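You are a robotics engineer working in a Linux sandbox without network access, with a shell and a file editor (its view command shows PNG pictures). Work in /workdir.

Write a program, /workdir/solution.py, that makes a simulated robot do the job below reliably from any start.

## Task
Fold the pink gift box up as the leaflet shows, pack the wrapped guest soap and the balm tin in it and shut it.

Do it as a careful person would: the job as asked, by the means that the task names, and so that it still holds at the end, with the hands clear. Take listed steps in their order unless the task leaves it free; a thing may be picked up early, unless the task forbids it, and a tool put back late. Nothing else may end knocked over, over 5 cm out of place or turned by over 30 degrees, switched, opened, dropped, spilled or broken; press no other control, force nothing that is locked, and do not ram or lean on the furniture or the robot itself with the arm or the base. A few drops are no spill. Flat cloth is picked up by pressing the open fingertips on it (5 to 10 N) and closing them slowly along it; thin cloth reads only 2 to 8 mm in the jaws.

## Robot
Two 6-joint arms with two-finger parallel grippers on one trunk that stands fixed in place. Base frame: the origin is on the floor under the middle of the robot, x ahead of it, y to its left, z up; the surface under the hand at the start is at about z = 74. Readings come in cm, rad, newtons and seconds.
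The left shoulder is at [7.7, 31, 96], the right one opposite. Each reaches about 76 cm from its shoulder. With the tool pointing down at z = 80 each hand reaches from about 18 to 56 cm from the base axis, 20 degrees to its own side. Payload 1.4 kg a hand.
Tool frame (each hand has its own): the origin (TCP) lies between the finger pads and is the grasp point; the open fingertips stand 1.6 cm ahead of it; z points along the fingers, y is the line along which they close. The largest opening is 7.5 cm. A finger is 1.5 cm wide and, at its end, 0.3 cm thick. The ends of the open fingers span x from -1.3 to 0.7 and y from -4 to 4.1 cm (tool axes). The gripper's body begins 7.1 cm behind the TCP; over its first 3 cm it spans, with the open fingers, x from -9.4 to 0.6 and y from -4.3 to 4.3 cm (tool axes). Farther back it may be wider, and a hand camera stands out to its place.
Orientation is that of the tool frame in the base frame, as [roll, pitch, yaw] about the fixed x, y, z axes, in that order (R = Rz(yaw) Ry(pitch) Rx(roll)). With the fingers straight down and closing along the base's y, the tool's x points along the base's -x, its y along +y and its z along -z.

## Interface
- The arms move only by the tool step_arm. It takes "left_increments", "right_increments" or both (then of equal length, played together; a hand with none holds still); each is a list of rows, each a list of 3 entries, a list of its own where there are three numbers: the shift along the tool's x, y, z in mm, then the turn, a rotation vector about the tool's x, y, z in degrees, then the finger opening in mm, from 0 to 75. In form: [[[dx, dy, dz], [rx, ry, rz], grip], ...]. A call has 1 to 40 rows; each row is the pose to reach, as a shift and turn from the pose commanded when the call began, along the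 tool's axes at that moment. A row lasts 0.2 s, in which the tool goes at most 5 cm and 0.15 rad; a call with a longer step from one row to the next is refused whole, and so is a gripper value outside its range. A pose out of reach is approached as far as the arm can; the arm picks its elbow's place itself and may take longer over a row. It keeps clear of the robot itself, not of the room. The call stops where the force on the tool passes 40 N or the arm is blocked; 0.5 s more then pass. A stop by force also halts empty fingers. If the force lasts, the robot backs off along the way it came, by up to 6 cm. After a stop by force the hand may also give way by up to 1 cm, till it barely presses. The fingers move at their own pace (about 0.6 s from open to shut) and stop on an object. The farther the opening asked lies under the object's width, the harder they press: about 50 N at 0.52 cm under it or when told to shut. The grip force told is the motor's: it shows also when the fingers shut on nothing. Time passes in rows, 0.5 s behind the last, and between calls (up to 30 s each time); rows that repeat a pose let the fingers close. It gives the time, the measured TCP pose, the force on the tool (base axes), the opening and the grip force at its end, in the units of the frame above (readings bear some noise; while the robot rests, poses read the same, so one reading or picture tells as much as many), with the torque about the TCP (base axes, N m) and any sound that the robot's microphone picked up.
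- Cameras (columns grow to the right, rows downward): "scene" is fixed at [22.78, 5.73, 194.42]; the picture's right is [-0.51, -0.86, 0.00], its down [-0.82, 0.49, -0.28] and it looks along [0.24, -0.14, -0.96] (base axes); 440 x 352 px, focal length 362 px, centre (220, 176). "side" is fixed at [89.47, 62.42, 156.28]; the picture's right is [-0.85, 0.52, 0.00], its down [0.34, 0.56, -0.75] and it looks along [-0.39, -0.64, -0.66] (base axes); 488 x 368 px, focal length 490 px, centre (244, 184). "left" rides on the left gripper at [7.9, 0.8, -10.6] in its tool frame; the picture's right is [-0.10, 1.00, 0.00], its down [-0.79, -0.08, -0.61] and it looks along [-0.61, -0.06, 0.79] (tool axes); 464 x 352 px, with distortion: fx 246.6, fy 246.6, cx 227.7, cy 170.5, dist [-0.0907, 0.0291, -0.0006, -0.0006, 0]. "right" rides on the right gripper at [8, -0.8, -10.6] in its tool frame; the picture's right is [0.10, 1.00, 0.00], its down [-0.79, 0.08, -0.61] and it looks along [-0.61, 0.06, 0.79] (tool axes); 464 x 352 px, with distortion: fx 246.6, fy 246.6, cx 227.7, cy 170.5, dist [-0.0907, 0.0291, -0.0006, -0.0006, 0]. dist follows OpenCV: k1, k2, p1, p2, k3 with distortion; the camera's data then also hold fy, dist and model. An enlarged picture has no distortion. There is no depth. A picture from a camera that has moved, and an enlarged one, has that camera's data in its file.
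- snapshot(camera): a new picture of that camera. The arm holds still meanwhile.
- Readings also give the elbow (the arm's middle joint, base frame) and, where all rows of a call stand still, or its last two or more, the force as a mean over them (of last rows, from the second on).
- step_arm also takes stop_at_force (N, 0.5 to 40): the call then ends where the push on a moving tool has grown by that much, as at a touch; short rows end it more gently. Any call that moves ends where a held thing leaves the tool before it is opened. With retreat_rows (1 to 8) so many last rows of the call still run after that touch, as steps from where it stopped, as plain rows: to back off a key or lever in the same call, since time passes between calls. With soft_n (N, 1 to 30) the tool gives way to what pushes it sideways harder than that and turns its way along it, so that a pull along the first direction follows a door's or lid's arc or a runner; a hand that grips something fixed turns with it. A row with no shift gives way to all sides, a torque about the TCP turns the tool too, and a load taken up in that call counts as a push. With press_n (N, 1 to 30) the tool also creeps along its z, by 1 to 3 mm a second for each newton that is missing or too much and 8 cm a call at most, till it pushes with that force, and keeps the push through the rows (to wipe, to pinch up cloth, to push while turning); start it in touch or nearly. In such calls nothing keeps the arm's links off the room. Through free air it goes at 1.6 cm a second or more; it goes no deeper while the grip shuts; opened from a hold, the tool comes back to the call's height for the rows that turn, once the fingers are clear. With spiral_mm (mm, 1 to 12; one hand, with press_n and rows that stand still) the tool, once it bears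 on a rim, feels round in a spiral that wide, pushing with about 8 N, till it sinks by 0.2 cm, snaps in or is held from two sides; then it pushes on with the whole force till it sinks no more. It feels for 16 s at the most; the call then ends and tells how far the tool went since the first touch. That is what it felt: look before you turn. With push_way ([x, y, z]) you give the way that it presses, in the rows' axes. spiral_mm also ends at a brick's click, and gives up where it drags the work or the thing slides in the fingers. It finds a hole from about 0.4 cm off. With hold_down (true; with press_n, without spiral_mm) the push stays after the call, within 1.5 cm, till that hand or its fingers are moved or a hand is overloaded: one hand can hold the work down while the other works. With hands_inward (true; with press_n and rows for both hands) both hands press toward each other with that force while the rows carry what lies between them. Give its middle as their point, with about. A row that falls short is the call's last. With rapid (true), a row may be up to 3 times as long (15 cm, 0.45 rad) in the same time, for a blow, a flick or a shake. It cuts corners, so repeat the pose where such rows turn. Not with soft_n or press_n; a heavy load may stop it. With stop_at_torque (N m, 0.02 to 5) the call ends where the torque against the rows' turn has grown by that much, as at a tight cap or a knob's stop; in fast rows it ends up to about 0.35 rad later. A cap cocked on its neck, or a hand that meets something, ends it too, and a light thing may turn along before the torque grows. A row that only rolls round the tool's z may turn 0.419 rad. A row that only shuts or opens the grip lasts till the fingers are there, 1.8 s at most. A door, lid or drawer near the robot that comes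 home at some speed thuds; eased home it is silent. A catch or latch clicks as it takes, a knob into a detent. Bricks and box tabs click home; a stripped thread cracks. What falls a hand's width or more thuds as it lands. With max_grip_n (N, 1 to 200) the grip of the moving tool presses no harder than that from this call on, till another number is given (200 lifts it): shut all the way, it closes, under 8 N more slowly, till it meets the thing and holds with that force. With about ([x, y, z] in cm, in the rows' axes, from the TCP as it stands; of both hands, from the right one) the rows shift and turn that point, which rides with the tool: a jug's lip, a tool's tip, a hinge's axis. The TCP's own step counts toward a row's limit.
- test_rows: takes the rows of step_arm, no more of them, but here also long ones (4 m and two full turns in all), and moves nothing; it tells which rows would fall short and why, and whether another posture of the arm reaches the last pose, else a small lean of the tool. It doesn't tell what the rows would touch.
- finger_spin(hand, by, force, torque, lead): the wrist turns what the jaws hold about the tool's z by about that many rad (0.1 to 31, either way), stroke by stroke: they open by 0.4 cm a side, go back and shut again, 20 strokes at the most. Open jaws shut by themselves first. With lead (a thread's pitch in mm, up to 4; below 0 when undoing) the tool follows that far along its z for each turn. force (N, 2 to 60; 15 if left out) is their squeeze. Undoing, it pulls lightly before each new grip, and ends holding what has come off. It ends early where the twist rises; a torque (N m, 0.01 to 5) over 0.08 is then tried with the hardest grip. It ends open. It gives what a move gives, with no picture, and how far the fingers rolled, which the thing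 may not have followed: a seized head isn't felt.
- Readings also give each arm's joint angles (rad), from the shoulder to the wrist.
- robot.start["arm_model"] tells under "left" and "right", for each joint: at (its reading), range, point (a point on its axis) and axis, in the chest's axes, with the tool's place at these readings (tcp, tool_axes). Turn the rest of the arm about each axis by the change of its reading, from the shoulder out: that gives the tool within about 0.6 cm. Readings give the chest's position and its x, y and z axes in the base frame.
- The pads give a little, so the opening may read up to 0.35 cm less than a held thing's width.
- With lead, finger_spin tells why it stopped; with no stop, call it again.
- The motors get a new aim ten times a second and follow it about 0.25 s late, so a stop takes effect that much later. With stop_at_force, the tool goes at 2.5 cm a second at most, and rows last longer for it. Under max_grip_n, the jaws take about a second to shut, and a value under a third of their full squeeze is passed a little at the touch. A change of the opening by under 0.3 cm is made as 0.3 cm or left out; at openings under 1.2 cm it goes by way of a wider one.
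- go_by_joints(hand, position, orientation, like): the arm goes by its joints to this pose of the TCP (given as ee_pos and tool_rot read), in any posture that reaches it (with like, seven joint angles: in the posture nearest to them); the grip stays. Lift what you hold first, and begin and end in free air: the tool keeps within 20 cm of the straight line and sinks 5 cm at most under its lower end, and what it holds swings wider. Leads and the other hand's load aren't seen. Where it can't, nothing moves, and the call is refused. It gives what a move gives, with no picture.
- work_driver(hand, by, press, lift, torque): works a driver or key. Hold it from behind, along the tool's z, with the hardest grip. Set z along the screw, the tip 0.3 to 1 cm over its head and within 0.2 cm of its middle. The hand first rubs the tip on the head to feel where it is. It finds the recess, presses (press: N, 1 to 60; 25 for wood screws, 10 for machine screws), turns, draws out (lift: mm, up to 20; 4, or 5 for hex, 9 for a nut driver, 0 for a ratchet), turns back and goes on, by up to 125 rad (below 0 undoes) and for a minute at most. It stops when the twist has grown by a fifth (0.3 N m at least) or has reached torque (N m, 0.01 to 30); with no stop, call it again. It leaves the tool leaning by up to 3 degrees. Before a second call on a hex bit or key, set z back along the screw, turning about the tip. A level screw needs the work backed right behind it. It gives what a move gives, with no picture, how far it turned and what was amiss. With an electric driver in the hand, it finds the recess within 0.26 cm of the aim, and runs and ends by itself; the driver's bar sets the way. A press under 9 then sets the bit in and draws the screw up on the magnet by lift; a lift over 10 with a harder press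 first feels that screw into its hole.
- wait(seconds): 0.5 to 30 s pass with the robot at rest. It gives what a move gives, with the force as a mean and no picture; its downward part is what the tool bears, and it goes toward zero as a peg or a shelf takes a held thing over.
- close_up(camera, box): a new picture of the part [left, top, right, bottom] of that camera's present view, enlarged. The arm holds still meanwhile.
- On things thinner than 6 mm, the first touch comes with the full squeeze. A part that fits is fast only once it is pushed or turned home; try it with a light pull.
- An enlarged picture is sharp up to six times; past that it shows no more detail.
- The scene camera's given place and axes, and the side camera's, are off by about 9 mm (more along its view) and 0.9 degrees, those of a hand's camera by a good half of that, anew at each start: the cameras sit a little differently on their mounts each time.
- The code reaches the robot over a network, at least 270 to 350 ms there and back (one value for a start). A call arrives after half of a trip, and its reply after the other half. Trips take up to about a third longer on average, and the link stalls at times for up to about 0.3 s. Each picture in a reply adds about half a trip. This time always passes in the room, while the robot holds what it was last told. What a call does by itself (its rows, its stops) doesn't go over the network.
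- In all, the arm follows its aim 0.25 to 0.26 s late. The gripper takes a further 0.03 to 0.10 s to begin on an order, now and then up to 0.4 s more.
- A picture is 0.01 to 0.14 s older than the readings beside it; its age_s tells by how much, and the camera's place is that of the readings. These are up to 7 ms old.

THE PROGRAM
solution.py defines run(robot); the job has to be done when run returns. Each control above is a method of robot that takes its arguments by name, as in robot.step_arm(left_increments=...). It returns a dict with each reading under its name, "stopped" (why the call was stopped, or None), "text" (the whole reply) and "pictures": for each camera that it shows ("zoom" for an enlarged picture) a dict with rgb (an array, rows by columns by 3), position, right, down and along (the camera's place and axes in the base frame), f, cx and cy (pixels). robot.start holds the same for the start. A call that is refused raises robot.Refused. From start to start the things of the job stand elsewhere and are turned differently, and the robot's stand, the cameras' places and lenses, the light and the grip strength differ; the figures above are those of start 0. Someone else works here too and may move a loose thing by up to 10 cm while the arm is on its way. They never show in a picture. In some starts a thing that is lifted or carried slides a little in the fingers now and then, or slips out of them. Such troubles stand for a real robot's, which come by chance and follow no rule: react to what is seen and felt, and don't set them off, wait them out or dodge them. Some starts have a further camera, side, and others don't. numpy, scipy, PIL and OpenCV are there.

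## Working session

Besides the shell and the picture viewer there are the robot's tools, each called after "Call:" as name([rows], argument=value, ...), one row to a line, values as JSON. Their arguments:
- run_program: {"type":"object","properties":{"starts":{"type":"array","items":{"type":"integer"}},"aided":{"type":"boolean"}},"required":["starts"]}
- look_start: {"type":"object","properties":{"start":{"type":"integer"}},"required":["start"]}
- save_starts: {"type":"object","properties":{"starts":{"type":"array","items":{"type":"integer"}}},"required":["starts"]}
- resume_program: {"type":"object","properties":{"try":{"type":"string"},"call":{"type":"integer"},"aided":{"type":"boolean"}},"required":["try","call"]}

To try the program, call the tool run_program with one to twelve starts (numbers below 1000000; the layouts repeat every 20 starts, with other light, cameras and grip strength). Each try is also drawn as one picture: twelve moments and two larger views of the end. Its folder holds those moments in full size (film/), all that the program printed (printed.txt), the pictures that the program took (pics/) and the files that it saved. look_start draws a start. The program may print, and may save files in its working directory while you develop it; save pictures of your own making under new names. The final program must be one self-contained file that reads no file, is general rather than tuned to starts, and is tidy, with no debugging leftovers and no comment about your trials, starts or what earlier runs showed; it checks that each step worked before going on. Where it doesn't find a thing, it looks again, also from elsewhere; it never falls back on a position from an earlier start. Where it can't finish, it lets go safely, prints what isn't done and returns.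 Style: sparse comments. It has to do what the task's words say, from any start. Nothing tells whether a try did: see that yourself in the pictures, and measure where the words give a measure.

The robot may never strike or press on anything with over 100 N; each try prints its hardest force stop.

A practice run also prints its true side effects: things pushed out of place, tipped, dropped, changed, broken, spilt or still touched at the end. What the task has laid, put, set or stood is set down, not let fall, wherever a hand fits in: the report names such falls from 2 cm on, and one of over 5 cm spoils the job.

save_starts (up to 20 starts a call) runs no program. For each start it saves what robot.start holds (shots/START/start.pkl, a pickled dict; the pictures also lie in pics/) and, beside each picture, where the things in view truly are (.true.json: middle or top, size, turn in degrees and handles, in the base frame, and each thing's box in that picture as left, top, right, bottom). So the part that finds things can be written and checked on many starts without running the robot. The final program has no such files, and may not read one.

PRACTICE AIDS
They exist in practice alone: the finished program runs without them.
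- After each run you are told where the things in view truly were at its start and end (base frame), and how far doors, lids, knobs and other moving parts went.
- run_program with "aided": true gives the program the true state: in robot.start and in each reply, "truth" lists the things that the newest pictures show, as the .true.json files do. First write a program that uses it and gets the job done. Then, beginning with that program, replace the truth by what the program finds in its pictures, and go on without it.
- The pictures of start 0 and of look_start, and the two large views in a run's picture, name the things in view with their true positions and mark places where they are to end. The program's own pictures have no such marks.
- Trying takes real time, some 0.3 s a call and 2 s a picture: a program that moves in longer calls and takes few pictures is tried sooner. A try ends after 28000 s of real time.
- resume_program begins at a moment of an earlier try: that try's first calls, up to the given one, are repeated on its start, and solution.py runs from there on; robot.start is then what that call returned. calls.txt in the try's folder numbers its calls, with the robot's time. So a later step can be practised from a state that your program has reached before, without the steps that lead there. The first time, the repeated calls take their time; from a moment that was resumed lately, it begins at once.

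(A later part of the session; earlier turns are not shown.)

```bash
cd /workdir; cat src/80_steps.py src/55_plan.py
```

```text
# ---------------------------------------------------------------- the job

STATIONS = {'back': (39, -15, -100), 'front': (41, -13, -62), 'sides': (38, -21, 0), 'gifts': (36, -6, 0), 'lid': (40, -14, 0)}
SIDE_PARTS = ('outer', 'top', 'inner', 'front ear', 'back ear')


def side_of(name):
    return 1 if name[-1] == 'L' else -1


def far_spots(k):
    return floor_spots((-2, 0), (-2 * k, -5 * k))


class Job(Bench):
    def __init__(self, rig, blank, table):
        super().__init__(rig, blank, table)
        self.done, self.tries = set(), Counter()
        self.gifts = {gift.name: gift for gift in (Gift('tin', (5, 5, 1.8), (0.3, -3.7), range(0, 360, 20)),
                                                   Gift('soap', (7, 4.5, 2), (0.3, 3.2), (0, 180)))}

    def loose(self):
        locked = [side for side in 'LR' if 'top' + side in self.done]
        fast = ['front', 'back'] * bool(locked) + [part + side for part in SIDE_PARTS for side in locked]
        return [name for name in NAMES[1:] if name not in fast]

    def next_step(self):
        """The first step that the box still needs, as a method and what it works on."""
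        s = self.state
        if max(s[name] for name in NAMES if 'ear' in name) < 40:
            for wall in 'back', 'front':
                if s[wall] > 72:
                    self.done.add(wall)
                if s[wall] < 25:
                    return self.raise_wall, wall
                if s[wall] < 55 or wall not in self.done:
                    return self.crease_wall, wall
        for side in 'LR':
            for ear in 'front ear' + side, 'back ear' + side:
                if s[ear] < 68 and s['outer' + side] < 25:
                    return self.fold_ear, ear
        for side in 'LR':
            if s['outer' + side] < 25:
                return self.raise_side, 'outer' + side
            if s['top' + side] + s['inner' + side] < 150:
                return self.roll_side, 'inner' + side
            if 'top' + side not in self.done:
                return (self.lock_side, 'top' + side) if 'inner' + side in self.done else (self.pinch_side, 'inner' + side)
        for name in self.gifts:
            if name not in self.done:
                return self.pack, name
        if s['lid'] < 30:
            for wing in 'wingL', 'wingR':
                if s[wing] < 78:
                    return self.fold_wing, wing
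            return self.lower_lid, 'lid'
        if s['tuck'] < 38:
            return self.crease_tuck, 'tuck'
        if s['lid'] < 68:
            return self.tuck_in, 'tuck'
        if s['lid'] < 88:
            return self.press_lid, 'lid'

    def run(self):
        while self.next_step():
            step, name = self.next_step()
            self.tries[step.__name__, name] += 1
            if self.tries[step.__name__, name] > 3:
                raise Trouble('%s (%s) did not work' % (step.__name__.replace('_', ' '), name))
            try:
                step(name)
            except Trouble as trouble:
                print('Trying again, as', trouble)
                self.back_off()
            self.observe()

    def remaining(self):
        parts = {'folding': {'topL', 'topR'} <= self.done, **{'packing the ' + name: name in self.done for name in self.gifts}, 'shutting the lid': False}
        return ', '.join(part for part, done in parts.items() if not done)

    def withdraw(self):
        """Takes both hands clear of the box."""
        for _ in range(2):
            try:
                return self.rest(*self.rig.arms)
            except Trouble:
                self.back_off()

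    def ready(self, task, station):
        """Moves the box where a task has room; returns the task."""
        self.bring(lambda state: [task(state)], STATIONS[station])
        return task(self.state)

    def wall_tasks(self, state, name):
        """The tasks that raise the back or the front wall and crease it."""
        state = {**state, 'back': min(state['back'], 80)}
        k = 1 if state['yaw'] < 0 else -1
        worker, v, near, clear = {
            'back': (self.right, 0, floor_spots((0, -2, -3.5), (0,)), floor_spots((-3.2, -3.9), (-4, -1, 2))),
            'front': (self.hand(k), 2.5 * k, floor_spots((-2, 0, 2.5), (-2 * k,)), floor_spots((1, 2.5), (-3 * k,)))}[name]
        over, flat = wall_ways({**state, name: state[name] if state[name] > 25 else 45}, name, 1.2 * v)
        return [Task(worker, raise_ways(state, name, v), near), Task(worker, over + flat, clear, len(over), 13)][int(state[name] > 25):]

    def raise_wall(self, name):
        self.bring(lambda state: self.wall_tasks(state, name), STATIONS[name])
        self.work(self.wall_tasks(self.state, name)[0], **{name: 45})

    def raise_side(self, name):
        k = side_of(name)
        self.work(self.ready(lambda s: Task(self.hand(k), raise_ways(s, name), far_spots(k)), 'sides'), **{name: 45})

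    def crease_wall(self, name):
        """Presses a raised wall nearly flat, so that it stays upright."""
        task = self.ready(lambda state: self.wall_tasks(state, name)[-1], name)
        steps = self.begin(task)
        self.expect(**{name: 141})
        self.follow(task.worker, steps[:task.held - 1], feel=True)
        self.let_go()
        self.rest(self.rig.other(task.worker))
        self.expect(**{name: 88})
        self.follow(task.worker, steps[task.held - 1:])

    def fold_ear(self, name):
        k = side_of(name)
        self.work(self.ready(lambda s: Task(self.hand(k), ear_ways(s, name), far_spots(k)), 'sides'), True, **{name: 82})

    def roll_side(self, name):
        """Rolls a raised side over its ears and eases its tabs into the slots; the first side needs the walls stood up."""
        k, first = side_of(name), not self.done & {'topL', 'topR'}

        def task(state):
            before = upright_ways({**state, 'front': 90}, k) if first else []
            return Task(self.hand(k), before + roll_ways({**state, 'front': 90, 'back': 90}, k), -k * np.array([2, 4, 6]), force=14)

        task = self.ready(task, 'sides')
        worker, steps = task.worker, self.begin(task)
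        if first:
            count = len(upright_ways(self.state, k)) - 1
            self.follow(worker, steps[:count], 0.6)
            self.expect(front=90, back=90)
            self.go(worker, steps[count])
            steps = steps[count + 1:]
        self.expect(**{part + name[-1]: 90 for part in SIDE_PARTS})
        self.follow(worker, steps, 0.6)
        self.squeeze(worker, steps[-1].pose, name)
        self.let_go()

    def squeeze(self, arm, T, name):
        """Pinches a rolled wall shut and eases off, so that its tabs drop into the slots."""
        self.rig.heard, shut = '', 0
        for _ in range(5):
            self.rig.play({arm: [Step(T, 0)] * 6}, max_grip_n=200)
            shut += arm.width < 1.05
            self.rig.play({arm: [Step(T, 0, -3 * UP)] * 5}, max_grip_n=10)
            self.rig.play({arm: [Step(T, 0, -5 * UP)] * 5}, max_grip_n=4)
            if shut > 1 or 'click' in self.rig.heard:
                break
        self.rig.play({arm: [Step(T, 2.8)] * 3}, max_grip_n=200)
        self.must({arm: [Step(shift(z=7) @ T)]})
        self.done |= {name, 'tabs' + name[-1]} if 'click' in self.rig.heard else {name}

    def pinch_side(self, name):
        worker = self.hand(side_of(name))
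        (pinch,), _ = choose(worker, [astride(self.state, side_of(name))], self.in_the_way(worker))
        self.go(worker, Step(shift(z=7) @ pinch.pose, 2.8))
        self.must({worker: [Step(pinch.pose)]}, pace=1.0)
        self.squeeze(worker, pinch.pose, name)

    def lock_side(self, name):
        """Presses a rolled wall down till its tabs click home."""
        k = side_of(name)
        worker = self.hand(k)
        (press,), _ = choose(worker, [strip_way(self.state, k)], self.in_the_way(worker))
        self.go(worker, Step(shift(z=1.5) @ press.pose, 0))
        self.rig.heard = ''
        self.must({worker: [Step(press.pose)]}, pace=0.7)
        for share in 0.2, 0.65, 0.85, 1.0:
            if not self.rig.move({worker: [Step(press.pose, 0, share * press.force)]}):
                break
        if 'click' in self.rig.heard or 'tabs' + name[-1] in self.done:
            self.done.add(name)
            self.expect(front=90, back=90, **{part + name[-1]: 90 for part in SIDE_PARTS})
        self.done.discard('inner' + name[-1])
        self.must({worker: [Step(press.pose), Step(shift(z=3) @ press.pose)]})

    def grip_costs(self, arm, poses, gift, state, rises):
        """For each grip and turn, the strain of the hand at these poses and so far above them."""
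        room = [rooms(arm, shift(z=rise) @ poses.reshape(-1, 4, 4), gift.size[1] + 0.8, [state]) for rise in rises]
        room[0][2] = room[-1][2]
        return strain(np.min(room, 0)).reshape(poses.shape[:2])

    def spot(self, gift, views, centre, reach, cell=0.25):
        """Updates a gift's pose if the views show it near the centre."""
        for some in [views] + [[view] for view in views if len(views) > 1]:
            found = {other: other.find(some, np.r_[centre[:2], TABLE + 0.4], reach, cell) for other in self.gifts.values()}
            score, T = found[gift]
            if score > 0.58 and all(score >= rival or norm((P - T)[:3, 3]) > 3.5 for rival, P in found.values()):
                gift.pose = T
                return True
        return False

    def search(self, gift):
        """Looks for a gift where it last was, then on the tray, on the way to the box and all round the box."""
        box = box_axes(self.state)[:3, 3]
        places = [gift.pose[:3, 3]] if gift.pose is not None else []
        places += self.table.trays + [(tray + box) / 2 for tray in self.table.trays] + [box + (0, v, 0) for v in (20, 0, -15)]
        for centre in places:
            inside = norm(centre - box) < 8
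            self.watch(self.left, centre + cuboid((-9, 9), (-9, 9), (0,)), self.state['yaw'] - 30 if inside else 0, 65)
            if self.spot(gift, [self.rig.look_down(centre, 44), self.rig.look(self.left)], centre, 8 if inside else 18):
                return
            self.rest(self.right)
        raise Trouble('the %s was not found' % gift.name)

    def in_box(self, gift):
        return (abs(apply(inv(box_axes(self.state)), gift.pose[:3, 3])[:2]) < (5, 7.5)).all()

    def pack(self, name):
        """Takes a gift from where it lies and sets it down in the box."""
        gift = self.gifts[name]
        self.search(gift)
        if not self.in_box(gift):
            self.transfer(gift, self.approach(gift))
            self.has_moved()
            self.search(gift)
        if self.in_box(gift):
            self.done.add(name)
            side = apply(inv(box_axes(self.state)), gift.pose[:3, 3])[1]
            for other in self.gifts.values():
                other.berth[1] = -np.sign(side) * np.clip(6.9 - abs(side), 3.2, 4.6)

    def approach(self, gift):
        """Brings the box into reach and a hand over a gift; returns that hand's arm."""
        costs = {arm: GRIP_COST + self.grip_costs(arm, gift.picks(), gift, self.state, (0, 5)).min(1) for arm in self.rig.arms}
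        arm = min(costs, key=lambda arm: costs[arm].min() - 0.2 * arm.side)
        good = costs[arm] < costs[arm].min() + 0.6
        self.bring(lambda s: [Task(arm, [Way(gift.places(s)[good].reshape(-1, 4, 4), [s], gift.size[1] + 0.8)])], STATIONS['gifts'])
        self.rest(self.rig.other(arm))
        for _ in range(4):
            before = gift.pose[:3, 3]
            self.go(arm, Step(shift(z=6) @ self.trip(arm, gift)[0], 7.2))
            if not self.spot(gift, [self.rig.look(arm)], before, 6, 0.15):
                self.search(gift)
            elif norm(gift.pose[:3, 3] - before) < 1.5:
                return arm
        raise Trouble('the %s did not stay in sight' % gift.name)

    def transfer(self, gift, arm):
        def bear(poses, pace):
            self.must({arm: [Step(T) for T in poses]}, pace=pace, hold=2, max_grip_n=30)
            if abs(arm.width - gift.size[1]) > 0.6:
                raise Trouble('the %s was not held' % gift.name)

        self.has_moved()
        pick, path, place = self.trip(arm, gift)
        self.must({arm: [Step(shift(z=3.5) @ pick, 7.2)]}, free=True)
        self.settle(arm, [], Step(shift(z=3.5) @ pick, 7.2))
        self.must({arm: [Step(pick)]}, pace=0.8, hold=2)
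        try:
            self.must({arm: [Step(pick, 0)]}, hold=5, max_grip_n=30)
            bear([pick], 1.0)
            bear(path[:1], 0.9)
            in_box = inv(box_axes(self.state)) @ place
            if self.has_moved():
                path = ferry(pick, box_axes(self.state) @ in_box, self.state)
            bear(path[1:], 2.5)
            self.has_moved()
            place = box_axes(self.state) @ in_box
            bear([shift(z=8.6) @ place, shift(z=-0.4) @ place], 0.9)
            gift.pose = box_axes(self.state) @ shift(*gift.berth, CARD)
            self.must({arm: [Step(shift(z=-0.2) @ place, gift.size[1] + 0.8)]}, hold=4)
        finally:
            self.rig.play({arm: [arm.step]}, max_grip_n=200)
        self.must({arm: [Step(shift(z=9) @ place)]}, pace=1.2)

    def trip(self, arm, gift):
        """The hand's pose to pick a gift, its poses on the way to the box and its pose to set the gift down."""
        picks, places = gift.picks(), gift.places(self.state)
        first, last = self.grip_costs(arm, picks, gift, self.state, (0, 5)), self.grip_costs(arm, places, gift, self.state, (0, 4, 9))
        roll = abs(arm.joints(picks)[0][:, :, None, 5] - arm.joints(places)[0][:, None, :, 5])
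        cost, options = GRIP_COST[:, None, None] + first[:, :, None] + last[:, None] + 0.05 * roll ** 2, []
        for g, i, j in zip(*np.unravel_index(np.argsort(cost, axis=None)[:25], cost.shape)):
            path = ferry(picks[g, i], places[g, j], self.state)
            room = rooms(arm, path, gift.size[1], [self.state], self.in_the_way(arm))
            options.append((cost[g, i, j] + strain(room.min(1)), (picks[g, i], path, places[g, j])))
        return min(options, key=lambda option: option[0])[1]

    def fold_wing(self, name):
        k = side_of(name)
        self.work(self.ready(lambda s: Task(self.hand(k), wing_ways(s, k), k * np.array([-5, -2.5, 0])), 'lid'), True, **{name: 90})

    def closing(self, state):
        """The three tasks that shut the lid."""
        return [Task(self.right, ways, rim_spots(1)) for ways in (
            lower_ways(state, 2), tuck_ways({**state, 'lid': 48}, 3), tuck_in_ways({**state, 'lid': 46, 'tuck': 53}, 2))]

    def lower_lid(self, _):
        self.bring(self.closing, STATIONS['lid'])
        self.work(self.closing(self.state)[0], True, lid=48, wingL=90, wingR=90)

    def crease_tuck(self, _):
        self.work(Task(self.right, tuck_ways(self.state, 3), rim_spots(1)), True, lid=46, tuck=53)

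    def tuck_in(self, _):
        self.work(Task(self.right, tuck_in_ways(self.state, 2), rim_spots(1)), lid=91, tuck=88)

    def press_lid(self, _):
        steps, _ = choose(self.right, lid_ways(self.state), self.in_the_way(self.right))
        self.go(self.right, steps[0])
        self.expect(lid=91, tuck=88)
        self.follow(self.right, steps[1:])


# ---------------------------------------------------------------- choosing hand poses
# Each kind of room is scored so that 1 is ample and 0 is none.

UP = np.array([0, 0, 1.0])
TURNS = np.array([rz(azimuth) @ ry(-tilt) @ rz(spin - azimuth) @ DOWN
                  for tilt, n in ((0, 1), (12, 6), (24, 12), (36, 16), (48, 20), (60, 24), (72, 24))
                  for azimuth in np.arange(n) * 360 / n for spin in range(0, 360, 18)])


def any_turn(point):
    poses = np.tile(shift(*point), (len(TURNS), 1, 1))
    poses[:, :3, :3] = TURNS
    return poses


def card_gap(points, state):
    columns = np.ascontiguousarray(points.reshape(-1, 3).T, np.float32)
    square = np.full(columns.shape[1], np.inf, np.float32)
    for T, (normals, limits) in zip(inv(panel_frames(state)), BOUNDS):
        planes = np.float32(np.r_[T[2:3], normals @ T[:2] - limits[:, None] * T[3]])
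        beyond = planes[:, :3] @ columns + planes[:, 3:]
        square = np.minimum(square, beyond[0] ** 2 + beyond[1:].max(0).clip(0) ** 2)
    return np.sqrt(square).reshape(points.shape[:-1]) - CARD / 2


def block_gap(points, block):
    middle, half = block.mean(0), np.ptp(block, axis=0) / 2
    return np.sqrt(sum((abs(points[..., i] - middle[i]) - half[i]).clip(0) ** 2 for i in range(3)))


def robot_room(arm, poses, grip, others):
    """The room that each pose leaves to the joints' limits, to the robot's trunk and to other things."""
    centres, radii = arm.balls(poses, grip)
    mirrored = np.concatenate([centres[:, :-4, :1], abs(centres[:, :-4, 1:2]), centres[:, :-4, 2:]], -1)
    trunk = np.min([block_gap(mirrored, block) for block in (BEAM, SHOULDER, MAST)], 0) - radii[:-4]
    things = np.full(len(poses), 2.0)
    if others is not None:
        sizes = np.ceil(others[:, 3] / 0.5) * 0.5
        distance = np.min([cKDTree(others[sizes == size, :3]).query(centres, distance_upper_bound=size + 10)[0] - size
                           for size in np.unique(sizes)], 0)
        things = np.minimum(((distance - radii).min(1) - 0.5) / 2.5, 2)
    things = np.minimum(things, (arm.table.gap(centres) - radii).min(1) / 2)
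    return np.array([arm.joints(poses)[1] / 0.25, (trunk.min(1) - 0.5) / 3, things])


def rooms(arm, poses, grip, states, others=None, spare=0.0, force=0 * UP):
    """As robot_room, and also the room to the card and the table."""
    room = robot_room(arm, arm.told(poses, force, 0 * UP), grip, others)
    if norm(force) > 1:
        room = np.minimum(room, robot_room(arm, poses, grip, others))
        room[0] = np.minimum(room[0], (0.36 - arm.give(arm.joints(poses)[0], force, 0 * UP)[1]) / 0.1)
    centres, radii = arm.balls(poses, grip)
    hand = hand_balls(grip)
    behind = np.r_[-hand[:, 2], [20] * (len(radii) - len(hand))]
    gap = np.min([centres[..., 2] - TABLE] + [card_gap(centres, state) for state in states], 0) - radii
    card = (gap + 0.3) / (np.clip(0.15 * behind, 0.2, 1.5) + spare)
    return np.r_[room, [card[:, (behind > 1.2) | (spare > 0)].min(1)]]


def strain(room):
    return np.exp(-3 * np.clip(room, -3, 1.3)).sum(0)


class Way:
    """A stage of a motion: the poses that would do, the box's states meanwhile, the opening and the pushes."""

    def __init__(self, poses, states, grip=0.0, pushes=(), turn=28.0, extra=0.0):
        self.poses, self.states, self.grip, self.pushes, self.turn = np.array(poses), states, grip, pushes, turn
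        self.force = sum((force for force, _ in pushes), 0 * UP)
        self.extra = extra + 0.01 * norm(np.cross(self.poses[:, :3, 2], self.force), axis=1)

    def step(self, T):
        step = Step(T, self.grip)
        for force, point in self.pushes:
            step = step.push(force, T[:3, 3] if point is None else point)
        return step


def choose(arm, ways, others=None):
    """The steps through the ways that leave the most room, and the least room of each kind at each of them."""
    stages = []
    for way in ways:
        room = arm.joints(way.poses)[1]
        keep = (room > 0.03) | (len(room) < 100) | (room == room.max())
        poses, room = way.poses[keep], rooms(arm, way.poses[keep], way.grip, way.states, others, force=way.force)
        total, link = strain(room) + way.extra[keep], None
        if stages:
            before, _, so_far, _ = stages[-1]
            trace = before[:, :3, :3].reshape(-1, 9) @ poses[:, :3, :3].reshape(-1, 9).T
            angle = np.degrees(np.arccos(np.clip((trace - 1) / 2, -1, 1)))
            sums = so_far[:, None] + 0.003 * angle + 0.1 * np.maximum(angle - way.turn, 0) ** 2
            total, link = total + sums.min(0), sums.argmin(0)
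        stages.append((poses, room, total, link))
    i, steps, report = np.argmin(total), [], []
    for way, (poses, room, _, link) in zip(ways[::-1], stages[::-1]):
        steps.insert(0, way.step(poses[i]))
        report.insert(0, room[:, i])
        i = None if link is None else link[i]
    return steps, np.array(report)


def swept(arm, steps):
    """The balls of an arm at all these steps, thinned out."""
    balls = []
    for step in steps:
        centres, radii = arm.balls(np.array([step.pose, arm.told(step.pose, step.force, step.torque)]), step.grip)
        balls += [np.c_[c, radii] for c in centres]
    balls = np.concatenate(balls)
    return balls[np.unique(np.round(balls / (1.5, 1.5, 1.5, 0.7)), axis=0, return_index=True)[1]]


def crossings(paths, grip, state):
    """Whether the fingers pass through the card anywhere along each of these rows of poses."""
    balls = hand_balls(grip)
    points, crossed = spread(paths, balls[balls[:, 2] > -6, :3]), np.zeros(len(paths), bool)
    for T, (normals, limits) in zip(panel_frames(state), BOUNDS):
        local = (points - T[:3, 3]) @ T[:3, :3]
        a, b = local[:, :-1], local[:, 1:]
        at = np.nonzero(a[..., 2] * b[..., 2] < 0)
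        met = a[at] + (b[at] - a[at]) * (a[at][:, 2] / (a[at][:, 2] - b[at][:, 2]))[:, None]
        crossed[at[0][(met[:, :2] @ normals.T - limits).max(1) < 0.4]] = True
    return crossed


def way_out(arm, T, grip, state, others):
    """Poses that lead from T into open air on two straight lines, with the most room."""
    if rooms(arm, T[None], grip, [state], others, 4.0)[2:].min() > 1:
        return [T]
    moves = np.r_[BALL[BALL[:, 2] >= 0], [-T[:3, 2]], 0.6 * BALL[BALL[:, 2] >= 0] - T[:3, 2]]
    moves /= norm(moves, axis=1)[:, None]
    best = [(0.0, [T])]
    for length in 3, 6.5:
        paths = np.array([[shift(*t * length * move) @ way[-1] for t in (0, 0.3, 0.6, 1)] for _, way in best for move in moves])
        room = rooms(arm, paths[:, 1:].reshape(-1, 4, 4), grip, [state], others, length / 4)
        cost = (strain(room) + 5 * (room[0] < 0.2)).reshape(-1, 3) @ (1, 1, 2) + 20 * crossings(paths, grip, state)
        cost += np.repeat([cost for cost, _ in best], len(moves)) - 0.03 * np.tile(moves @ (UP - T[:3, 2]), len(best))
        best = [(cost[i], best[i // len(moves)][1] + [paths[i, -1]]) for i in np.argsort(cost)[:3]]
    return best[0][1]


def route(arm, start, goal, grip, state, others):
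    """Poses that lead through the air from one step to another."""
    leave, arrive = (way_out(arm, step.pose, step.grip, state, others) for step in (start, goal))
    qa, qb = arm.joints(leave[-1])[0], arm.joints(arrive[-1])[0]
    t = np.linspace(0, 1, 17)[1:-1, None]
    random, bends, best = np.random.default_rng(0), np.zeros((1, 2, 6)), None
    for scatter in (0.5, 0.4, 0.25, 0.15, 0.1):
        qs = qa + t * (qb - qa) + bends[:, :1] * np.sin(np.pi * t) + bends[:, 1:] * np.sin(2 * np.pi * t)
        poses = arm.chain(np.clip(qs, arm.range[:, 0] + 0.15, arm.range[:, 1] - 0.15).reshape(-1, 6))[0] @ TIP
        room = rooms(arm, poses, grip, [state], others, 1.5)
        room, poses = room.reshape(4, len(bends), -1), poses.reshape(len(bends), -1, 4, 4)
        room[0] *= 3
        room[3, crossings(poses, grip, state), 0] = -0.5
        i = np.argmin(strain(room).sum(1) + 0.2 * (bends ** 2).sum((1, 2)))
        best, least = poses[i], room[1:, i].min()
        if least > 0.75:
            break
        bends = bends[i] + scatter * random.normal(size=(40, 2, 6)) * (np.arange(40) > 0)[:, None, None] * [[1], [0.4]]
    if least < 0.2:
        raise Trouble('no free way was found for the %s arm' % arm.name)
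    return leave, list(best), arrive[::-1]


def watch_step(arm, points, state, others, scene_eye, heading, slope=42):
    """A step from which the hand's camera sees the points, and that leaves the scene camera's view of them free."""
    centre = (points.min(0) + points.max(0)) / 2
    ideal = 15 + 1.25 * norm(points - centre, axis=1).max()
    eye = inv(TIP) @ arm.mount
    sight = eye[:3, :3] @ (0, -sin(14), cos(14))
    miss = np.degrees(np.arccos(np.clip(TURNS @ sight @ (rz(heading) @ ry(slope))[:, 0], -1, 1)))
    near, distances = np.argsort(miss)[:500], ideal * np.array([0.8, 1, 1.2])
    poses = np.concatenate([any_turn(centre)[near] @ shift(*-(eye[:3, 3] + d * sight)) for d in distances])
    cost = np.tile((miss[near] / 35) ** 2, 3) + np.repeat([0.2, 0, 0.15], len(near))
    keep = np.argsort(cost + 10 * np.maximum(0, 0.2 - arm.joints(poses)[1]))[:300]
    poses, cost = poses[keep], cost[keep]
    centres, radii = arm.balls(poses, 7.5)
    rays = points[::1 + len(points) // 24] - scene_eye
    rays /= norm(rays, axis=1)[:, None]
    aside = np.sum((centres - scene_eye) ** 2, -1)[..., None] - ((centres - scene_eye) @ rays.T) ** 2
    hidden = (aside < (radii[:, None] + 1.5) ** 2).any(1).mean(1)
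    return Step(poses[np.argmin(cost + 3 * hidden + 4 * strain(rooms(arm, poses, 7.5, [state], others, 4.0)))], 7.5)
```

```bash
cd /workdir; cat src/60_moves.py; cat src/10_geom.py src/20_box.py
```

```text
# ---------------------------------------------------------------- the moves that fold a crease

MOMENT = {'front': 29, 'back': 29, 'lid': 26, 'tuck': 25, 'ear': 11, 'wing': 17, 'outer': 20, 'top': 18, 'inner': 18}


def moment(name):
    """The moment in N cm that keeps a crease folding."""
    return MOMENT[name.split()[-1].rstrip('LR')]


def rest_after(angle):
    """Where a crease comes to rest that has been folded this far."""
    return np.interp(angle, (15, 26, 45, 110, 126, 142, 153, 180), (0, 6, 18, 53, 63, 79, 92, 120))


def on_panel(state, name, u, v):
    """Axes on a panel's outer face, with z pointing through the card."""
    return panel_frames(state)[NAMES.index(name)] @ shift(u, v, -CARD / 2)


def poke(state, name, uv, force=0.0, off=0.0, down=0.0):
    """A way that puts the shut fingertips on a panel's outer face, or so far off it; down bends the push downward."""
    T = on_panel(state, name, *uv)
    point, push = apply(T, (0, 0, -0.3 - off)), T[:3, 2] - down * UP
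    return Way(any_turn(point), [state], 0, [(force * push / (push @ T[:3, 2]), point)])


def reloading(now, angle):
    """The share of the full moment that it takes to bring a crease from its rest to this angle."""
    return min(1, 0.1 + (angle - now) / (15 + 0.75 * abs(now)))


def push_ways(state, name, spots, angles, sway=0.0):
    """Pushes a standing flap through the given angles and lets it come back; the finger slides between two spots."""
    _, pivot, axis, _ = PANELS[name]
    now, top = state.get(name, 0), angles[-1]
    rest = rest_after(top)

    def way(angle, load=0.0, off=0.0):
        u, v = (np.interp(angle, (0, 75), values) for values in zip(*spots))
        lever = abs(axis[0] * (v - pivot[1]) - axis[1] * (u - pivot[0]))
        folds = {**state, name: angle, 'lid': state.get('lid', 0) + sway * load * cos(angle)}
        return poke(folds, name, (u, v), load * moment(name) / lever, off)

    ways = [way(now, off=1.2), way(now)] + [way(a, reloading(now, a)) for a in angles if a > now + 5]
    return ways + [way(rest + t * (top - rest), t) for t in (0.6, 0.25, 0)] + [way(rest, off=1.5)]


def ear_ways(state, name):
    j, k = -1 if 'front' in name else 1, 1 if name[-1] == 'L' else -1
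    angles = [0, 25, 50, 75, 100, 120, 140] + ([163] if j < 0 else [158, 175])
    return push_ways(state, name, [(8.4 * j, 12.3 * k), (7.5 * j, 12.3 * k)], angles)


def wing_ways(state, k):
    return push_ways(state, 'wing' + SIDES[k], [(17.8, 12.1 * k)] * 2, (25, 50, 75, 100, 120, 140, 158, 174), 5)


def wall_ways(state, name, v):
    """Pushes a raised wall over, presses it nearly flat on the floor and lets it come back."""
    now, back = state[name], name == 'back'

    def way(angle, torque=0.0, off=0.0):
        lever = np.interp(angle, (100, 130), (6.3, 7.2) if back else (4.8, 5.9))
        return poke({**state, name: angle}, name, ((5.65 + lever) * (1 if back else -1), v), torque / lever, off,
                    np.interp(angle, (125, 141), (0, 0.8)))

    over = [way(now, off=1.2), way(now)]
    over += [way(a, 0.9 * reloading(now, a) * moment(name)) for a in (60, 75, 90, 105, 118, 130) if a > now + 5]
    flat = [way(150, 100), way(156, 140), way(158, 165), way(150, 70)] if back else [way(148, 80), way(150, 100), way(146, 55)]
    return over + [way(141, 55)], flat + [way(138, 20), way(120, 9), way(100, 2), way(88), way(88, off=1.5)]


EDGES = {'front': ('front', (-12.45, 0), 180, 6.8, {}),
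         'back': ('tuck', (29.4, 0), 0, 23.75, {'lid': 11, 'tuck': 4}),
         'outerL': ('innerL', (0, 23), 90, 14.2, {'topL': 7, 'innerL': 6}),
         'outerR': ('innerR', (0, -23), -90, 14.2, {'topR': 7, 'innerR': 6})}


def raise_ways(state, name, v=0.0, top=100.0):
    """Gets a finger under the edge of a flap that lies on the table, lifts the flap and lets it come back."""
    panel, uv, outward, lever, give = EDGES[name]
    uv, weight = np.add(uv, (0, v)), moment(name) / lever
    level = (on_panel({**state, name: 0}, panel, *uv) @ pose(rz(outward)))[:3, :3]

    def way(angle, out, tilts, inward=0.0, up=0.0, leans=(0,), rise=0.0):
        load, grip = max(0, up / weight), np.interp(angle, (20, 45), (7.2, 3.2))
        folds = {**state, name: angle, **{key: state.get(key, 0) + load * a for key, a in give.items()}}
        E = on_panel(folds, panel, *uv) @ pose(rz(outward))
        point = apply(E, (out, 0, 0.05)) + rise * UP
        turns = [(flip, lean, tilt) for flip in (-1, 1) for lean in leans for tilt in np.atleast_1d(tilts)]
        poses = [pose(level @ rx(lean) @ ry(tilt) @ rz(90 * flip) @ DOWN, point) @ shift(y=flip * grip / 2)
                 for flip, lean, tilt in turns]
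        return Way(poses, [folds if angle > 10 else {**folds, name: -5}], grip,
                   [(E[:3, :3] @ (-inward, 0, up), point)], 20, [0.001 * (abs(lean) - tilt) for _, lean, tilt in turns])

    free, some, steep = range(-40, 41, 10), (-10, 0, 10), (55,) if name == 'front' else (46, 54)
    grab, slant = 3.0 + 0.85 * weight, 4.0
    seat = [way(0, 1.5, slant), way(0, 1.5, slant, 0, -2.5), way(0, 1, slant, 2, -2.5), way(0, -0.3, slant, grab, -2.5)]
    if lever * sin(state[name]) > 0.6:
        ways = [way(0, 2.5, steep, leans=some, rise=2)] + [way(0, out, steep, push, -1.5, some) for out, push in ((2, 0), (-0.4, 2.5))]
    else:
        ways = [way(0, 1.5, slant, rise=2), *seat, way(0, -0.4, 22, grab, -2), way(0, -0.4, 40, grab, -2), way(0, -0.2, 40, 0, -1),
                way(0, 1.5, 36, rise=0.4), way(0, 1.5, 20, rise=0.4), *seat]
        ways += [way(0, -0.4, tilts, grab, -2, some) for tilts in (22, 38, steep)]
    ways += [way(4, -1.2, steep, grab + 0.4 * weight, weight / 2, some)]
    rest = rest_after(top)
    for a in np.arange(20, top + 1, 20):
        ways.append(way(a, -1.8, steep if a < 30 else (38, 46, 54), 0.7 * weight * max(0, 1.3 - a / 60), weight, free))
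    ways += [way((top + rest) / 2, -1.8, (38, 46, 54), 0, weight / 2, free),
             way(rest - 3, -1.8, (30, 38, 46, 54), leans=free), way(rest - 3, 1.5, (30, 38, 46, 54), leans=free)]
    ways[-1].states = ways[-2].states = [{**state, name: rest}]
    return ways


def hold_way(states, spots, force):
    """Presses the box down at one of the spots."""
    poses = np.concatenate([any_turn(apply(box_axes(states[0]), spot)) for spot in spots])
    return Way(poses, states, 0, [(-force * UP, None)])


def floor_spots(us, vs):
    return cuboid(us, vs, (CARD,))


def drag_ways(states, uv):
    """Slides the flat blank through these places with a fingertip pressed on it."""
    points = [apply(box_axes(state), (*uv, CARD)) for state in states]
    upright = TURNS[:, 2, 2] < -cos(40)

    def way(i, rise=0.0, force=0 * UP):
        poses = any_turn(points[i] + rise * UP)[upright]
        digging = np.maximum(0, poses[:, :2, 2] @ force[:2])
        return Way(poses, [states[i]], 0, [(force, None)], 12, digging + 0.2 * poses[:, 2, 2])

    ways = [way(0, 2), way(0), way(0, 0, -4 * UP)]
    ways += [way(i, 0, 2.2 * d / (norm(d) + 0.1) - 4 * UP) for i, d in enumerate(np.diff(points, axis=0), 1)]
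    return ways + [way(-1), way(-1, 3)]


def wall_grips(state, v, depth=2.0):
    """Hand poses that pinch the front wall from above."""
    T = on_panel(state, 'front', -12.45 + depth, v) @ shift(z=CARD / 2)
    return np.array([T @ pose(ry(90) @ rz(90) @ ry(lean) @ rz(spin)) for lean in range(-45, 46, 15) for spin in (0, 180)])


def off_wall(state):
    """The shift that draws the fingers up off the front wall."""
    return shift(*-3.6 * on_panel(state, 'front', 0, 0)[:3, 0])


def pinch_way(states, vs, force):
    """Holds the box down by its front wall and keeps that upright."""
    poses = np.concatenate([wall_grips({**states[0], 'front': 89.3}, v, 2.5) for v in vs])
    return Way(poses, [{**state, 'front': 89.3} for state in states], 2.5, [(-force * UP, None)])


def upright_ways(state, k):
    """Stands the back wall up by a push on the wing."""
    now = state['back']
    angles = [(now, 1.5), *((a, 0) for a in np.linspace(now, 99, 4)), (93, 0), (87, 0), (87, 1.5)]
    return [poke({**state, 'back': a}, 'wing' + SIDES[k], (18.0, 10.0 * k), 0, off) for a, off in angles]


def roll_ways(state, k):
    """Rolls a raised side over its ears: one finger turns the inner wall down, the other backs the outer wall."""
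    outer, top, inner = (name + SIDES[k] for name in ('outer', 'top', 'inner'))
    B = box_axes(state) @ pose(rz(90 * k))
    level, crease = B[:3, :3], apply(B, (8.82, 0, 0))

    def way(wall, fold, load=0.0, off=0.0):
        tilt = min(62, np.interp(fold, (10, 45, 70, 95, 115, 135, 150), (62, 55, 40, 25, 12, 4, 0)) + 90 - wall)
        folds = {**state, outer: wall, top: min(90, 0.8 * fold), inner: fold - min(90, 0.8 * fold)}
        T = on_panel(folds, inner, -0.8, k * np.interp(fold, (0, 90), (19.6, 20.6)))
        point, force, inward = apply(T, (0, 0, -off)), load * T[:3, 2], on_panel(folds, outer, 0, 0)[:3, 2]
        grip = min(7.0, ((point - crease) @ inward + 0.2 + off) / cos(tilt + wall - 90))
        grip = grip if fold > 30 else np.interp(wall, (45, 90), (1, 6.5))
        backing = max(0, 26 + np.cross(point - crease, force) @ level[:, 1]) / 6.5 * (fold > 60 and load > 0)
        poses = [pose(level @ ry(tilt) @ rx(lean) @ rz(90 * flip) @ DOWN, point) @ shift(y=-flip * grip / 2)
                 for flip in (-1, 1) for lean in k * np.arange(-40, 1, 8)]
        return Way(poses, [folds if fold < 30 else {**state, outer: 0, top: 0, inner: 0}], grip,
                   [(force, point), (backing * inward, crease + 6.5 * np.cross(level[:, 1], inward))], 25)

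    now, begun = state[outer], state[top] + state[inner]
    ways = [way(now, begun, 0, 1.8), way(now, begun), way((now + 90) / 2, begun + 1, 1), way(90, begun + 7, 2.5)]
    ways += [way(90, fold, 4.2) for fold in (45, 70, 95, 115, 135, 150, 162) if fold > begun + 15]
    return ways + [astride(state, k)]


def astride(state, k):
    """Puts the fingers to either side of a rolled wall."""
    B = box_axes(state) @ pose(rz(90 * k), (-0.8, 8.5 * k, 2.3))
    poses = [B @ pose(rx(lean) @ rz(90 * flip) @ DOWN) for flip in (-1, 1) for lean in k * np.arange(-40, 1, 8)]
    return Way(poses, [{**state, **{name + SIDES[k]: 90 for name in ('outer', 'top', 'inner')}}], 1.6, turn=8)


def strip_way(state, k):
    """Presses on the top of a rolled wall."""
    B = box_axes(state)
    poses = any_turn(apply(B, (-0.5, 8.3 * k, 7.25)))
    return Way(poses, [state], 0, [(-30 * UP, None)], extra=0.3 * (1 - abs(poses[:, :3, 0] @ B[:3, 1])))


def rim_spots(k):
    return cuboid((-2, 0, 2), (8.45 * k,), (7.1,))


def brush(state, v, facing, force=0.0, slope=0.0, off=0.0):
    """Sets the side of the shut fingers against the tuck's edge; it faces, and pushes, so many degrees downward."""
    B = box_axes(state)[:3, :3]
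    ends, roots = cuboid((0.6, -0.6), (-0.3, 0.3), (0,)), cuboid((0.6, -3.8), (-1.6, 1.6), (-5,))
    normal, push = (B @ ry(a)[:, 0] for a in (facing, slope))
    point = on_panel(state, 'tuck', 29.4, v)[:3, 3] - off * normal
    marks, ridges = ((TURNS @ rows.T).transpose(0, 2, 1) for rows in (0.6 * ends + 0.4 * roots, roots - ends))
    first = np.arange(len(TURNS)), np.argmax(marks @ normal, 1)
    ridge = ridges[first] @ B
    miss = abs(np.degrees(np.arctan2(ridge[:, 0], ridge[:, 2])) - facing)
    good = (miss < 8) & (abs(ridge[:, 1]) < 0.7 * ridge[:, 2])
    poses = [pose(R, point - mark) for R, mark in zip(TURNS[good], marks[first][good])]
    return Way(poses, [{**state, 'tuck': state['tuck'] + 20}], 0, [(force * push, point)], 15, 0.01 * miss[good])


def tuck_ways(state, v):
    """Brings the tuck down on the front wall, bends it over that wall and folds it on while the lid comes back up."""
    def way(lid, tuck, *push, **off):
        return brush({**state, 'lid': lid, 'tuck': tuck, 'wingL': 90, 'wingR': 90}, v, *push, **off)

    lid, tuck = state['lid'], state.get('tuck', 0)
    ways = [way(lid, tuck, 35, off=1.5), way(lid, tuck, 35)]
    ways += [way(a, tuck + 3, 35, 2.5, 125 - a) for a in (60, 75, 86) if a > lid + 5]
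    ways += [way(88, 18, 35, 6.2, 48), way(87, 36, 30, 6, 25), way(84, 56, 20, 5.3, 5), way(78, 76, 12, 4.6, 2),
             way(66, 89, 10, 4.4, 6), way(54, 94, 10, 4.4, 10), way(45, 102, 12, 4.4, 14)]
    return ways + [way(45, 85, 15, 2.2, 15), way(47, 60, 20), way(47, 50, 20, off=1.5)]


def tuck_in_ways(state, v, tilt=28):
    """One finger folds the creased tuck under the lid; the other presses the lid down till the box is shut."""
    level = box_axes(state)[:3, :3] @ rz(180)
    across = level @ ry(tilt) @ (-1, 0, 0)

    def way(lid, tuck, push=0.0, press=0.0, grip=None, off=0.0, holding=True):
        folds = {**state, 'lid': lid, 'tuck': tuck, 'wingL': 90, 'wingR': 90}
        T, top = on_panel(folds, 'tuck', 27.3, v), on_panel(folds, 'lid', 20.3, v)
        low = apply(T, (0, 0, -0.15 - off)) if holding else apply(top, (0, 0, -0.1 - off)) - grip * across
        grip = grip or (top[:3, 3] - low) @ top[:3, 2] / (across @ top[:3, 2])
        poses = [pose(level @ ry(tilt) @ rx(lean) @ rz(90 * flip) @ DOWN, low + grip / 2 * across)
                 for flip in (-1, 1) for lean in range(-40, 41, 8)]
        return Way(poses, [folds], grip, [(push * T[:3, 2], low), (press * top[:3, 2], low + grip * across)], 12)

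    lid, tuck = state['lid'], state['tuck']
    ways = [way(lid, tuck, grip=6, off=1.5), way(lid, tuck, grip=6), way(52, 72, 2.4, 0, 6), way(52, 88, 4.2, 0, 6),
            way(52, 102, 5.8, 0, 6), way(52, 114, 6.2, 0, 5.5), way(54, 115, 6.2, 1.5), way(60, 114, 6, 3), way(66, 111, 5, 4)]
    return ways + [way(lid, 95, 0, press, 7, off, False)
                   for lid, press, off in ((68, 4, 0), (80, 7, 0), (91, 10, 0), (93, 13, 0), (89, 1, 0), (88, 0, 2))]


def lid_ways(state):
    """Presses the lid home."""
    angles = [(state['lid'], 0, 1.5), (state['lid'], 0, 0), (76, 4, 0), (84, 6, 0), (92, 9, 0), (93, 12, 0), (90, 2, 0), (88, 0, 0), (88, 0, 2)]
    return [poke({**state, 'lid': a, 'tuck': 95}, 'lid', (21.8, 0), force, off, 0.5) for a, force, off in angles]


def lower_ways(state, v):
    """Brings the lid down by its tuck, wings inside, so that it stays half shut."""
    def way(lid, force=0.0, off=0.0):
        return poke({**state, 'lid': lid, 'tuck': state.get('tuck', 0) + 2 * force, 'wingL': 90, 'wingR': 90},
                    'tuck', (28.1, v), force, off)

    now = state.get('lid', 0)
    ways = [way(now, off=1.5), way(now)] + [way(a, 1.8) for a in (15, 30, 45, 60, 75, 87) if a > now + 7]
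    return ways + [way(70, 0.6), way(52), way(50, off=1.5)]


# ---------------------------------------------------------------- the gifts
# A gift's pose lies at the middle of its underside, with x along its length.

def gift_evidence(view):
    """A map that is 1 where a view shows neither table, wood, card nor cloth, and one that tells lilac from green."""
    colour, clear = shades(cv2.GaussianBlur(view.rgb, (0, 0), 0.8)), view.hidden == 0
    plain = clear & (abs(colour[..., 1] + 0.02) < 0.1) & (abs(colour[..., 2] + 0.08) < 0.15) & (colour[..., 0] > 4.4)
    light, red, blue = np.moveaxis(colour - np.median(colour[plain if plain.any() else clear], 0), -1, 0)
    odd = np.clip(np.max([light - 0.12, blue - 0.06, -0.06 - red], 0) / 0.06, 0, 1)
    for blob in blobs(clear & (red - blue > 0.2) & (light > -1.2), 1500):
        odd = np.maximum(odd, filled_hull(blob))
    return (2 * odd * np.clip((0.22 + blue - red) / 0.14, 0, 1) * np.clip((light + 1.3) / 0.3, 0, 1) - 1) * clear, red + blue


class Gift:
    def __init__(self, name, size, berth, turns):
        self.name, self.size, self.berth, self.turns = name, np.array(size), np.array(berth), turns
        self.pose, self.round = None, size[0] == size[1]
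        rim = [(cos(a), sin(a), 0) for a in range(0, 360, 15)] if self.round else [(1, 1, 0), (-1, 1, 0), (-1, -1, 0), (1, -1, 0)]
        self.outline = self.size * rim / 2

    def find(self, views, centre, reach, cell):
        """The pose near the centre at which the gift's top fits the views best, and how well, from 0 to 1."""
        axis, half = np.arange(-reach - 6, reach + 6, cell), int(7 / cell)
        top = np.r_[centre[:2], centre[2] + self.size[2]]
        points = top + cuboid(axis, axis, (0,)).reshape(len(axis), -1, 3)
        maps, best = [], (-np.inf, None)
        for view in views:
            evidence, tint = gift_evidence(view)
            wrong = np.clip(((tint if self.round else -tint) - 0.15) / 0.15, 0, 1) * (evidence > 0)
            maps.append(sample(np.float32(evidence - wrong), view.project(points)) * view.shows(points))
        for yaw in range(0, 1 if self.round else 180, 4):
            outline, score = self.outline @ rz(yaw).T, 0
            for view, image in zip(views, maps):
                lean = (view.T[:3, 3] - top) * min(1.2, self.size[2] / (view.T[2, 3] - top[2]))
                face, whole = (cv2.fillConvexPoly(np.zeros((2 * half + 1,) * 2, np.float32),
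                                                  cv2.convexHull(np.int32(16 * (shape[:, 1::-1] / cell + half))), 1, shift=4)
                               for shape in (0.96 * outline, np.r_[outline, outline + lean]))
                ring = cv2.dilate(whole, disc(int(0.8 / cell))) - whole
                score += cv2.filter2D(image, -1, face / face.sum() - ring / ring.sum(), borderType=cv2.BORDER_CONSTANT)
            _, top_score, _, (j, i) = cv2.minMaxLoc(score, np.uint8(norm(points - top, axis=-1) < reach))
            best = max(best, (top_score / 2 / len(views), pose(rz(yaw), points[i, j] - self.size[2] * UP)), key=lambda option: option[0])
        return best

    def picks(self):
        """Hand poses that grip it where it lies, for each of the grips."""
        return np.array([self.pose @ pose(rz(turn)) for turn in self.turns])[None] @ GRIPS[:, None]

    def places(self, state):
        """Hand poses that hold it in its berth in the box, for each of the grips."""
        turns = range(0, 360, 90) if len(self.turns) == 2 else self.turns
        return np.array([box_axes(state) @ pose(rz(turn), (*self.berth, CARD)) for turn in turns])[None] @ GRIPS[:, None]


TILTS = cuboid(range(-36, 37, 6), (-10, -5, 0, 5, 10), (0,))
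GRIPS = np.array([pose(rx(roll) @ ry(lean) @ DOWN, (0, 0, 0.4 + 0.6 * sin(abs(lean)) + 2.5 * sin(abs(roll))))
                  for lean, roll, _ in TILTS])
GRIP_COST = 0.3 * (TILTS[:, 0] / 36) ** 2 + 0.6 * (TILTS[:, 1] / 10) ** 2


def ferry(pick, place, state):
    """Hand poses that take a gift low over the table, over the box's wall and above its berth."""
    B = box_axes(state)
    start, end = (apply(inv(B), T[:3, 3]) for T in (pick, place))
    stops = [start, end]
    if start[0] > -6 and (abs(start[:2]) > (6, 9)).any():
        stops.insert(1, np.array([-1.5, 21 * np.sign(start[1]), 0]))
    points = np.concatenate([np.linspace(a, b, 7)[1:] for a, b in zip(stops, stops[1:])])
    points = np.r_[[start], points]
    beside = norm(np.maximum(abs(points[:, :2]) - (5.8, 9), 0), axis=1)
    points[:, 2] = end[2] + np.interp(beside, (6, 11), (8.6, 3.6))
    turn = np.degrees(rvec(place[:3, :3] @ pick[:3, :3].T)[2])
    return np.array([pose(rz(turn * min(1, i / 6)) @ pick[:3, :3], p) for i, p in enumerate(apply(B, points))])


from collections import Counter

import cv2
import numpy as np
from numpy.linalg import inv, norm
from scipy.optimize import least_squares
from scipy.spatial import cKDTree
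from scipy.spatial.transform import Rotation

TABLE = 74.0
DOWN = np.diag([-1.0, 1, -1])


class Trouble(Exception):
    """A step could not be done."""


# ---------------------------------------------------------------- geometry

def rmat(w):
    return Rotation.from_rotvec(w).as_matrix()


def rvec(R):
    return Rotation.from_matrix(R).as_rotvec()


def rx(a):
    return rmat(np.radians([a, 0, 0]))


def ry(a):
    return rmat(np.radians([0, a, 0]))


def rz(a):
    return rmat(np.radians([0, 0, a]))


def sin(a):
    return np.sin(np.radians(a))


def cos(a):
    return np.cos(np.radians(a))


def wrap(a):
    return (a + 180) % 360 - 180


def pose(R=np.eye(3), p=(0, 0, 0)):
    T = np.eye(4)
    T[:3, :3], T[:3, 3] = R, p
    return T


def shift(x=0, y=0, z=0):
    return pose(p=(x, y, z))


def nudge(x):
    return pose(rmat(x[3:6]), x[:3])


def twist(T):
    return np.r_[T[:3, 3], rvec(T[:3, :3])]


def about(point, R):
    return pose(R, point - R @ point)


def apply(T, points):
    return np.asarray(points) @ T[:3, :3].T + T[:3, 3]


def spread(poses, points):
    return points @ np.swapaxes(poses[..., :3, :3], -1, -2) + poses[..., None, :3, 3]


def blend(A, B, t):
    R = A[:3, :3] @ rmat(t * rvec(A[:3, :3].T @ B[:3, :3]))
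    return pose(R, (1 - t) * A[:3, 3] + t * B[:3, 3])


def cuboid(xs, ys, zs):
    return np.array([(x, y, z) for x in xs for y in ys for z in zs], float)


# ---------------------------------------------------------------- the box
# Box axes: u toward the lid, v to the left, z up. A state holds the floor's
# x, y and yaw and, under each panel's name, the fold of its crease in degrees.

CARD = 0.3
SIDES = {1: 'L', -1: 'R'}
PLACE = ('x', 'y', 'yaw')


def make_panels():
    """Each panel's parent, a point on its crease, the crease's axis and its outline in the flat blank."""
    def flip(points, su, sv):
        return [(su * u, sv * v) for u, v in points]

    ear = [(5.95, 8.5), (5.95, 13.25), (6.4, 13.65), (10.7, 13.65), (12.15, 11.1), (12.25, 8.5)]
    wing = [(12.6, 7.7), (12.85, 8.8), (13.5, 10.1), (14.5, 11.4), (15.8, 12.55), (17.3, 13.55),
            (20.5, 13.55), (22.5, 7.7)]
    outer = [(-5.78, 8.82), (5.78, 8.82), (5.78, 15.63), (-5.78, 15.63)]
    top = [(-5.35, 15.63), (5.35, 15.63), (5.35, 16.32), (-5.35, 16.32)]
    inner = [(-5.35, 16.32), (5.35, 16.32), (5.1, 23.0), (-5.1, 23.0)]
    corner = [(27.4 + 2 * sin(a), 5.3 + 2 * cos(a)) for a in (0, 30, 60, 90)]
    notch = [(-12.45 + 1.05 * sin(a), 1.05 * cos(a)) for a in (0, 45, 90, 135, 180)]
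    panels = {
        'floor': (None, (0, 0), (1, 0), [(-5.65, -8.82), (5.65, -8.82), (5.65, 8.82), (-5.65, 8.82)]),
        'front': ('floor', (-5.65, 0), (0, 1), [(-5.65, -8.5), (-5.65, 8.5), (-12.45, 8.5), *notch, (-12.45, -8.5)]),
        'back': ('floor', (5.65, 0), (0, -1), [(5.65, -8.5), (5.65, 8.5), (12.45, 8.5), (12.45, -8.5)]),
        'lid': ('back', (12.45, 0), (0, -1), [(12.45, -7.75), (12.45, 7.75), (23.3, 7.75), (23.3, -7.75)]),
        'tuck': ('lid', (23.3, 0), (0, -1), [(23.3, -7.3), (23.3, 7.3), *corner, *flip(corner, 1, -1)[::-1]])}
    for k, side in SIDES.items():
        panels['front ear' + side] = ('front', (0, 8.5 * k), (k, 0), flip(ear, -1, k))
        panels['back ear' + side] = ('back', (0, 8.5 * k), (k, 0), flip(ear, 1, k))
        panels['wing' + side] = ('lid', (0, 7.7 * k), (k, 0), flip(wing, 1, k))
        panels['outer' + side] = ('floor', (0, 8.82 * k), (k, 0), flip(outer, 1, k))
        panels['top' + side] = ('outer' + side, (0, 15.63 * k), (k, 0), flip(top, 1, k))
        panels['inner' + side] = ('top' + side, (0, 16.32 * k), (k, 0), flip(inner, 1, k))
    return panels


PANELS = make_panels()
NAMES = list(PANELS)
OUTLINES = [np.c_[p[3], np.zeros(len(p[3]))] for p in PANELS.values()]


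def hinge(pivot, axis):
    """The generator of turns about a line."""
    K = np.zeros((4, 4))
    K[:3, :3], K[:3, 3] = np.cross(np.eye(3), axis), np.cross(pivot, axis)
    return K


def turned(K, angle):
    angle = np.radians(angle)[..., None, None]
    return np.eye(4) + np.sin(angle) * K + (1 - np.cos(angle)) * (K @ K)


HINGES = {name: hinge((*pivot, 0), (*axis, 0)) for name, (_, pivot, axis, _) in PANELS.items()}
SPINDLE = hinge((0, 0, 0), (0, 0, 1))


def place_of(state):
    return np.array([state[key] for key in PLACE])


def box_axes(state):
    x, y, yaw = np.broadcast_arrays(*(state[key] for key in PLACE))
    T = turned(SPINDLE, yaw)
    T[..., 0, 3], T[..., 1, 3], T[..., 2, 3] = x, y, TABLE
    return T


def panel_frames(state):
    """For each panel, the map from the flat blank to the base frame; a state of arrays gives many at once."""
    frames = {None: box_axes(state) @ shift(z=CARD / 2)}
    for name, (parent, *_) in PANELS.items():
        frames[name] = frames[parent] @ turned(HINGES[name], state.get(name, 0))
    return np.stack(np.broadcast_arrays(*(frames[name] for name in NAMES)), -3)


def panel_corners(state):
    return [apply(T, outline) for T, outline in zip(panel_frames(state), OUTLINES)]


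def make_rim(spacing=0.5):
    """Points along all outlines and slots: their panels, places and outward normals."""
    rows = []
    for i, outline in enumerate(OUTLINES):
        poly = outline[:, :2]
        after = np.roll(poly, -1, 0)
        turn = np.sign(np.sum(poly[:, 0] * after[:, 1] - poly[:, 1] * after[:, 0]))
        for a, b in zip(poly, after):
            t = (b - a) / norm(b - a)
            n = max(1, int(norm(b - a) / spacing))
            rows += [[i, *(a + (k + 0.5) / n * (b - a)), turn * t[1], -turn * t[0]] for k in range(n)]
    for u in (-2.93, 2.93):
        for v in (-8.17, 8.17):
            for du in (-0.7, -0.35, 0, 0.35, 0.7):
                rows += [[0, u + du, v + 0.23, 0, -1], [0, u + du, v - 0.23, 0, 1]]
            rows += [[0, u + 1.17, v, -1, 0], [0, u - 1.17, v, 1, 0]]
    rows = np.array(rows)
    return rows[:, 0].astype(int), rows[:, 1:3], rows[:, 3:5]


def half_planes(outline):
    hull = cv2.convexHull(np.float32(outline[:, :2]))[:, 0].astype(float)
    t = np.roll(hull, -1, 0) - hull
    n = np.c_[t[:, 1], -t[:, 0]] / norm(t, axis=1)[:, None]
    n *= np.sign(np.sum(n * (hull - hull.mean(0)), 1))[:, None]
    return n, np.sum(n * hull, 1)


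RIM_PANEL, RIM_UV, RIM_OUT = make_rim()
BOUNDS = [half_planes(outline) for outline in OUTLINES]
```

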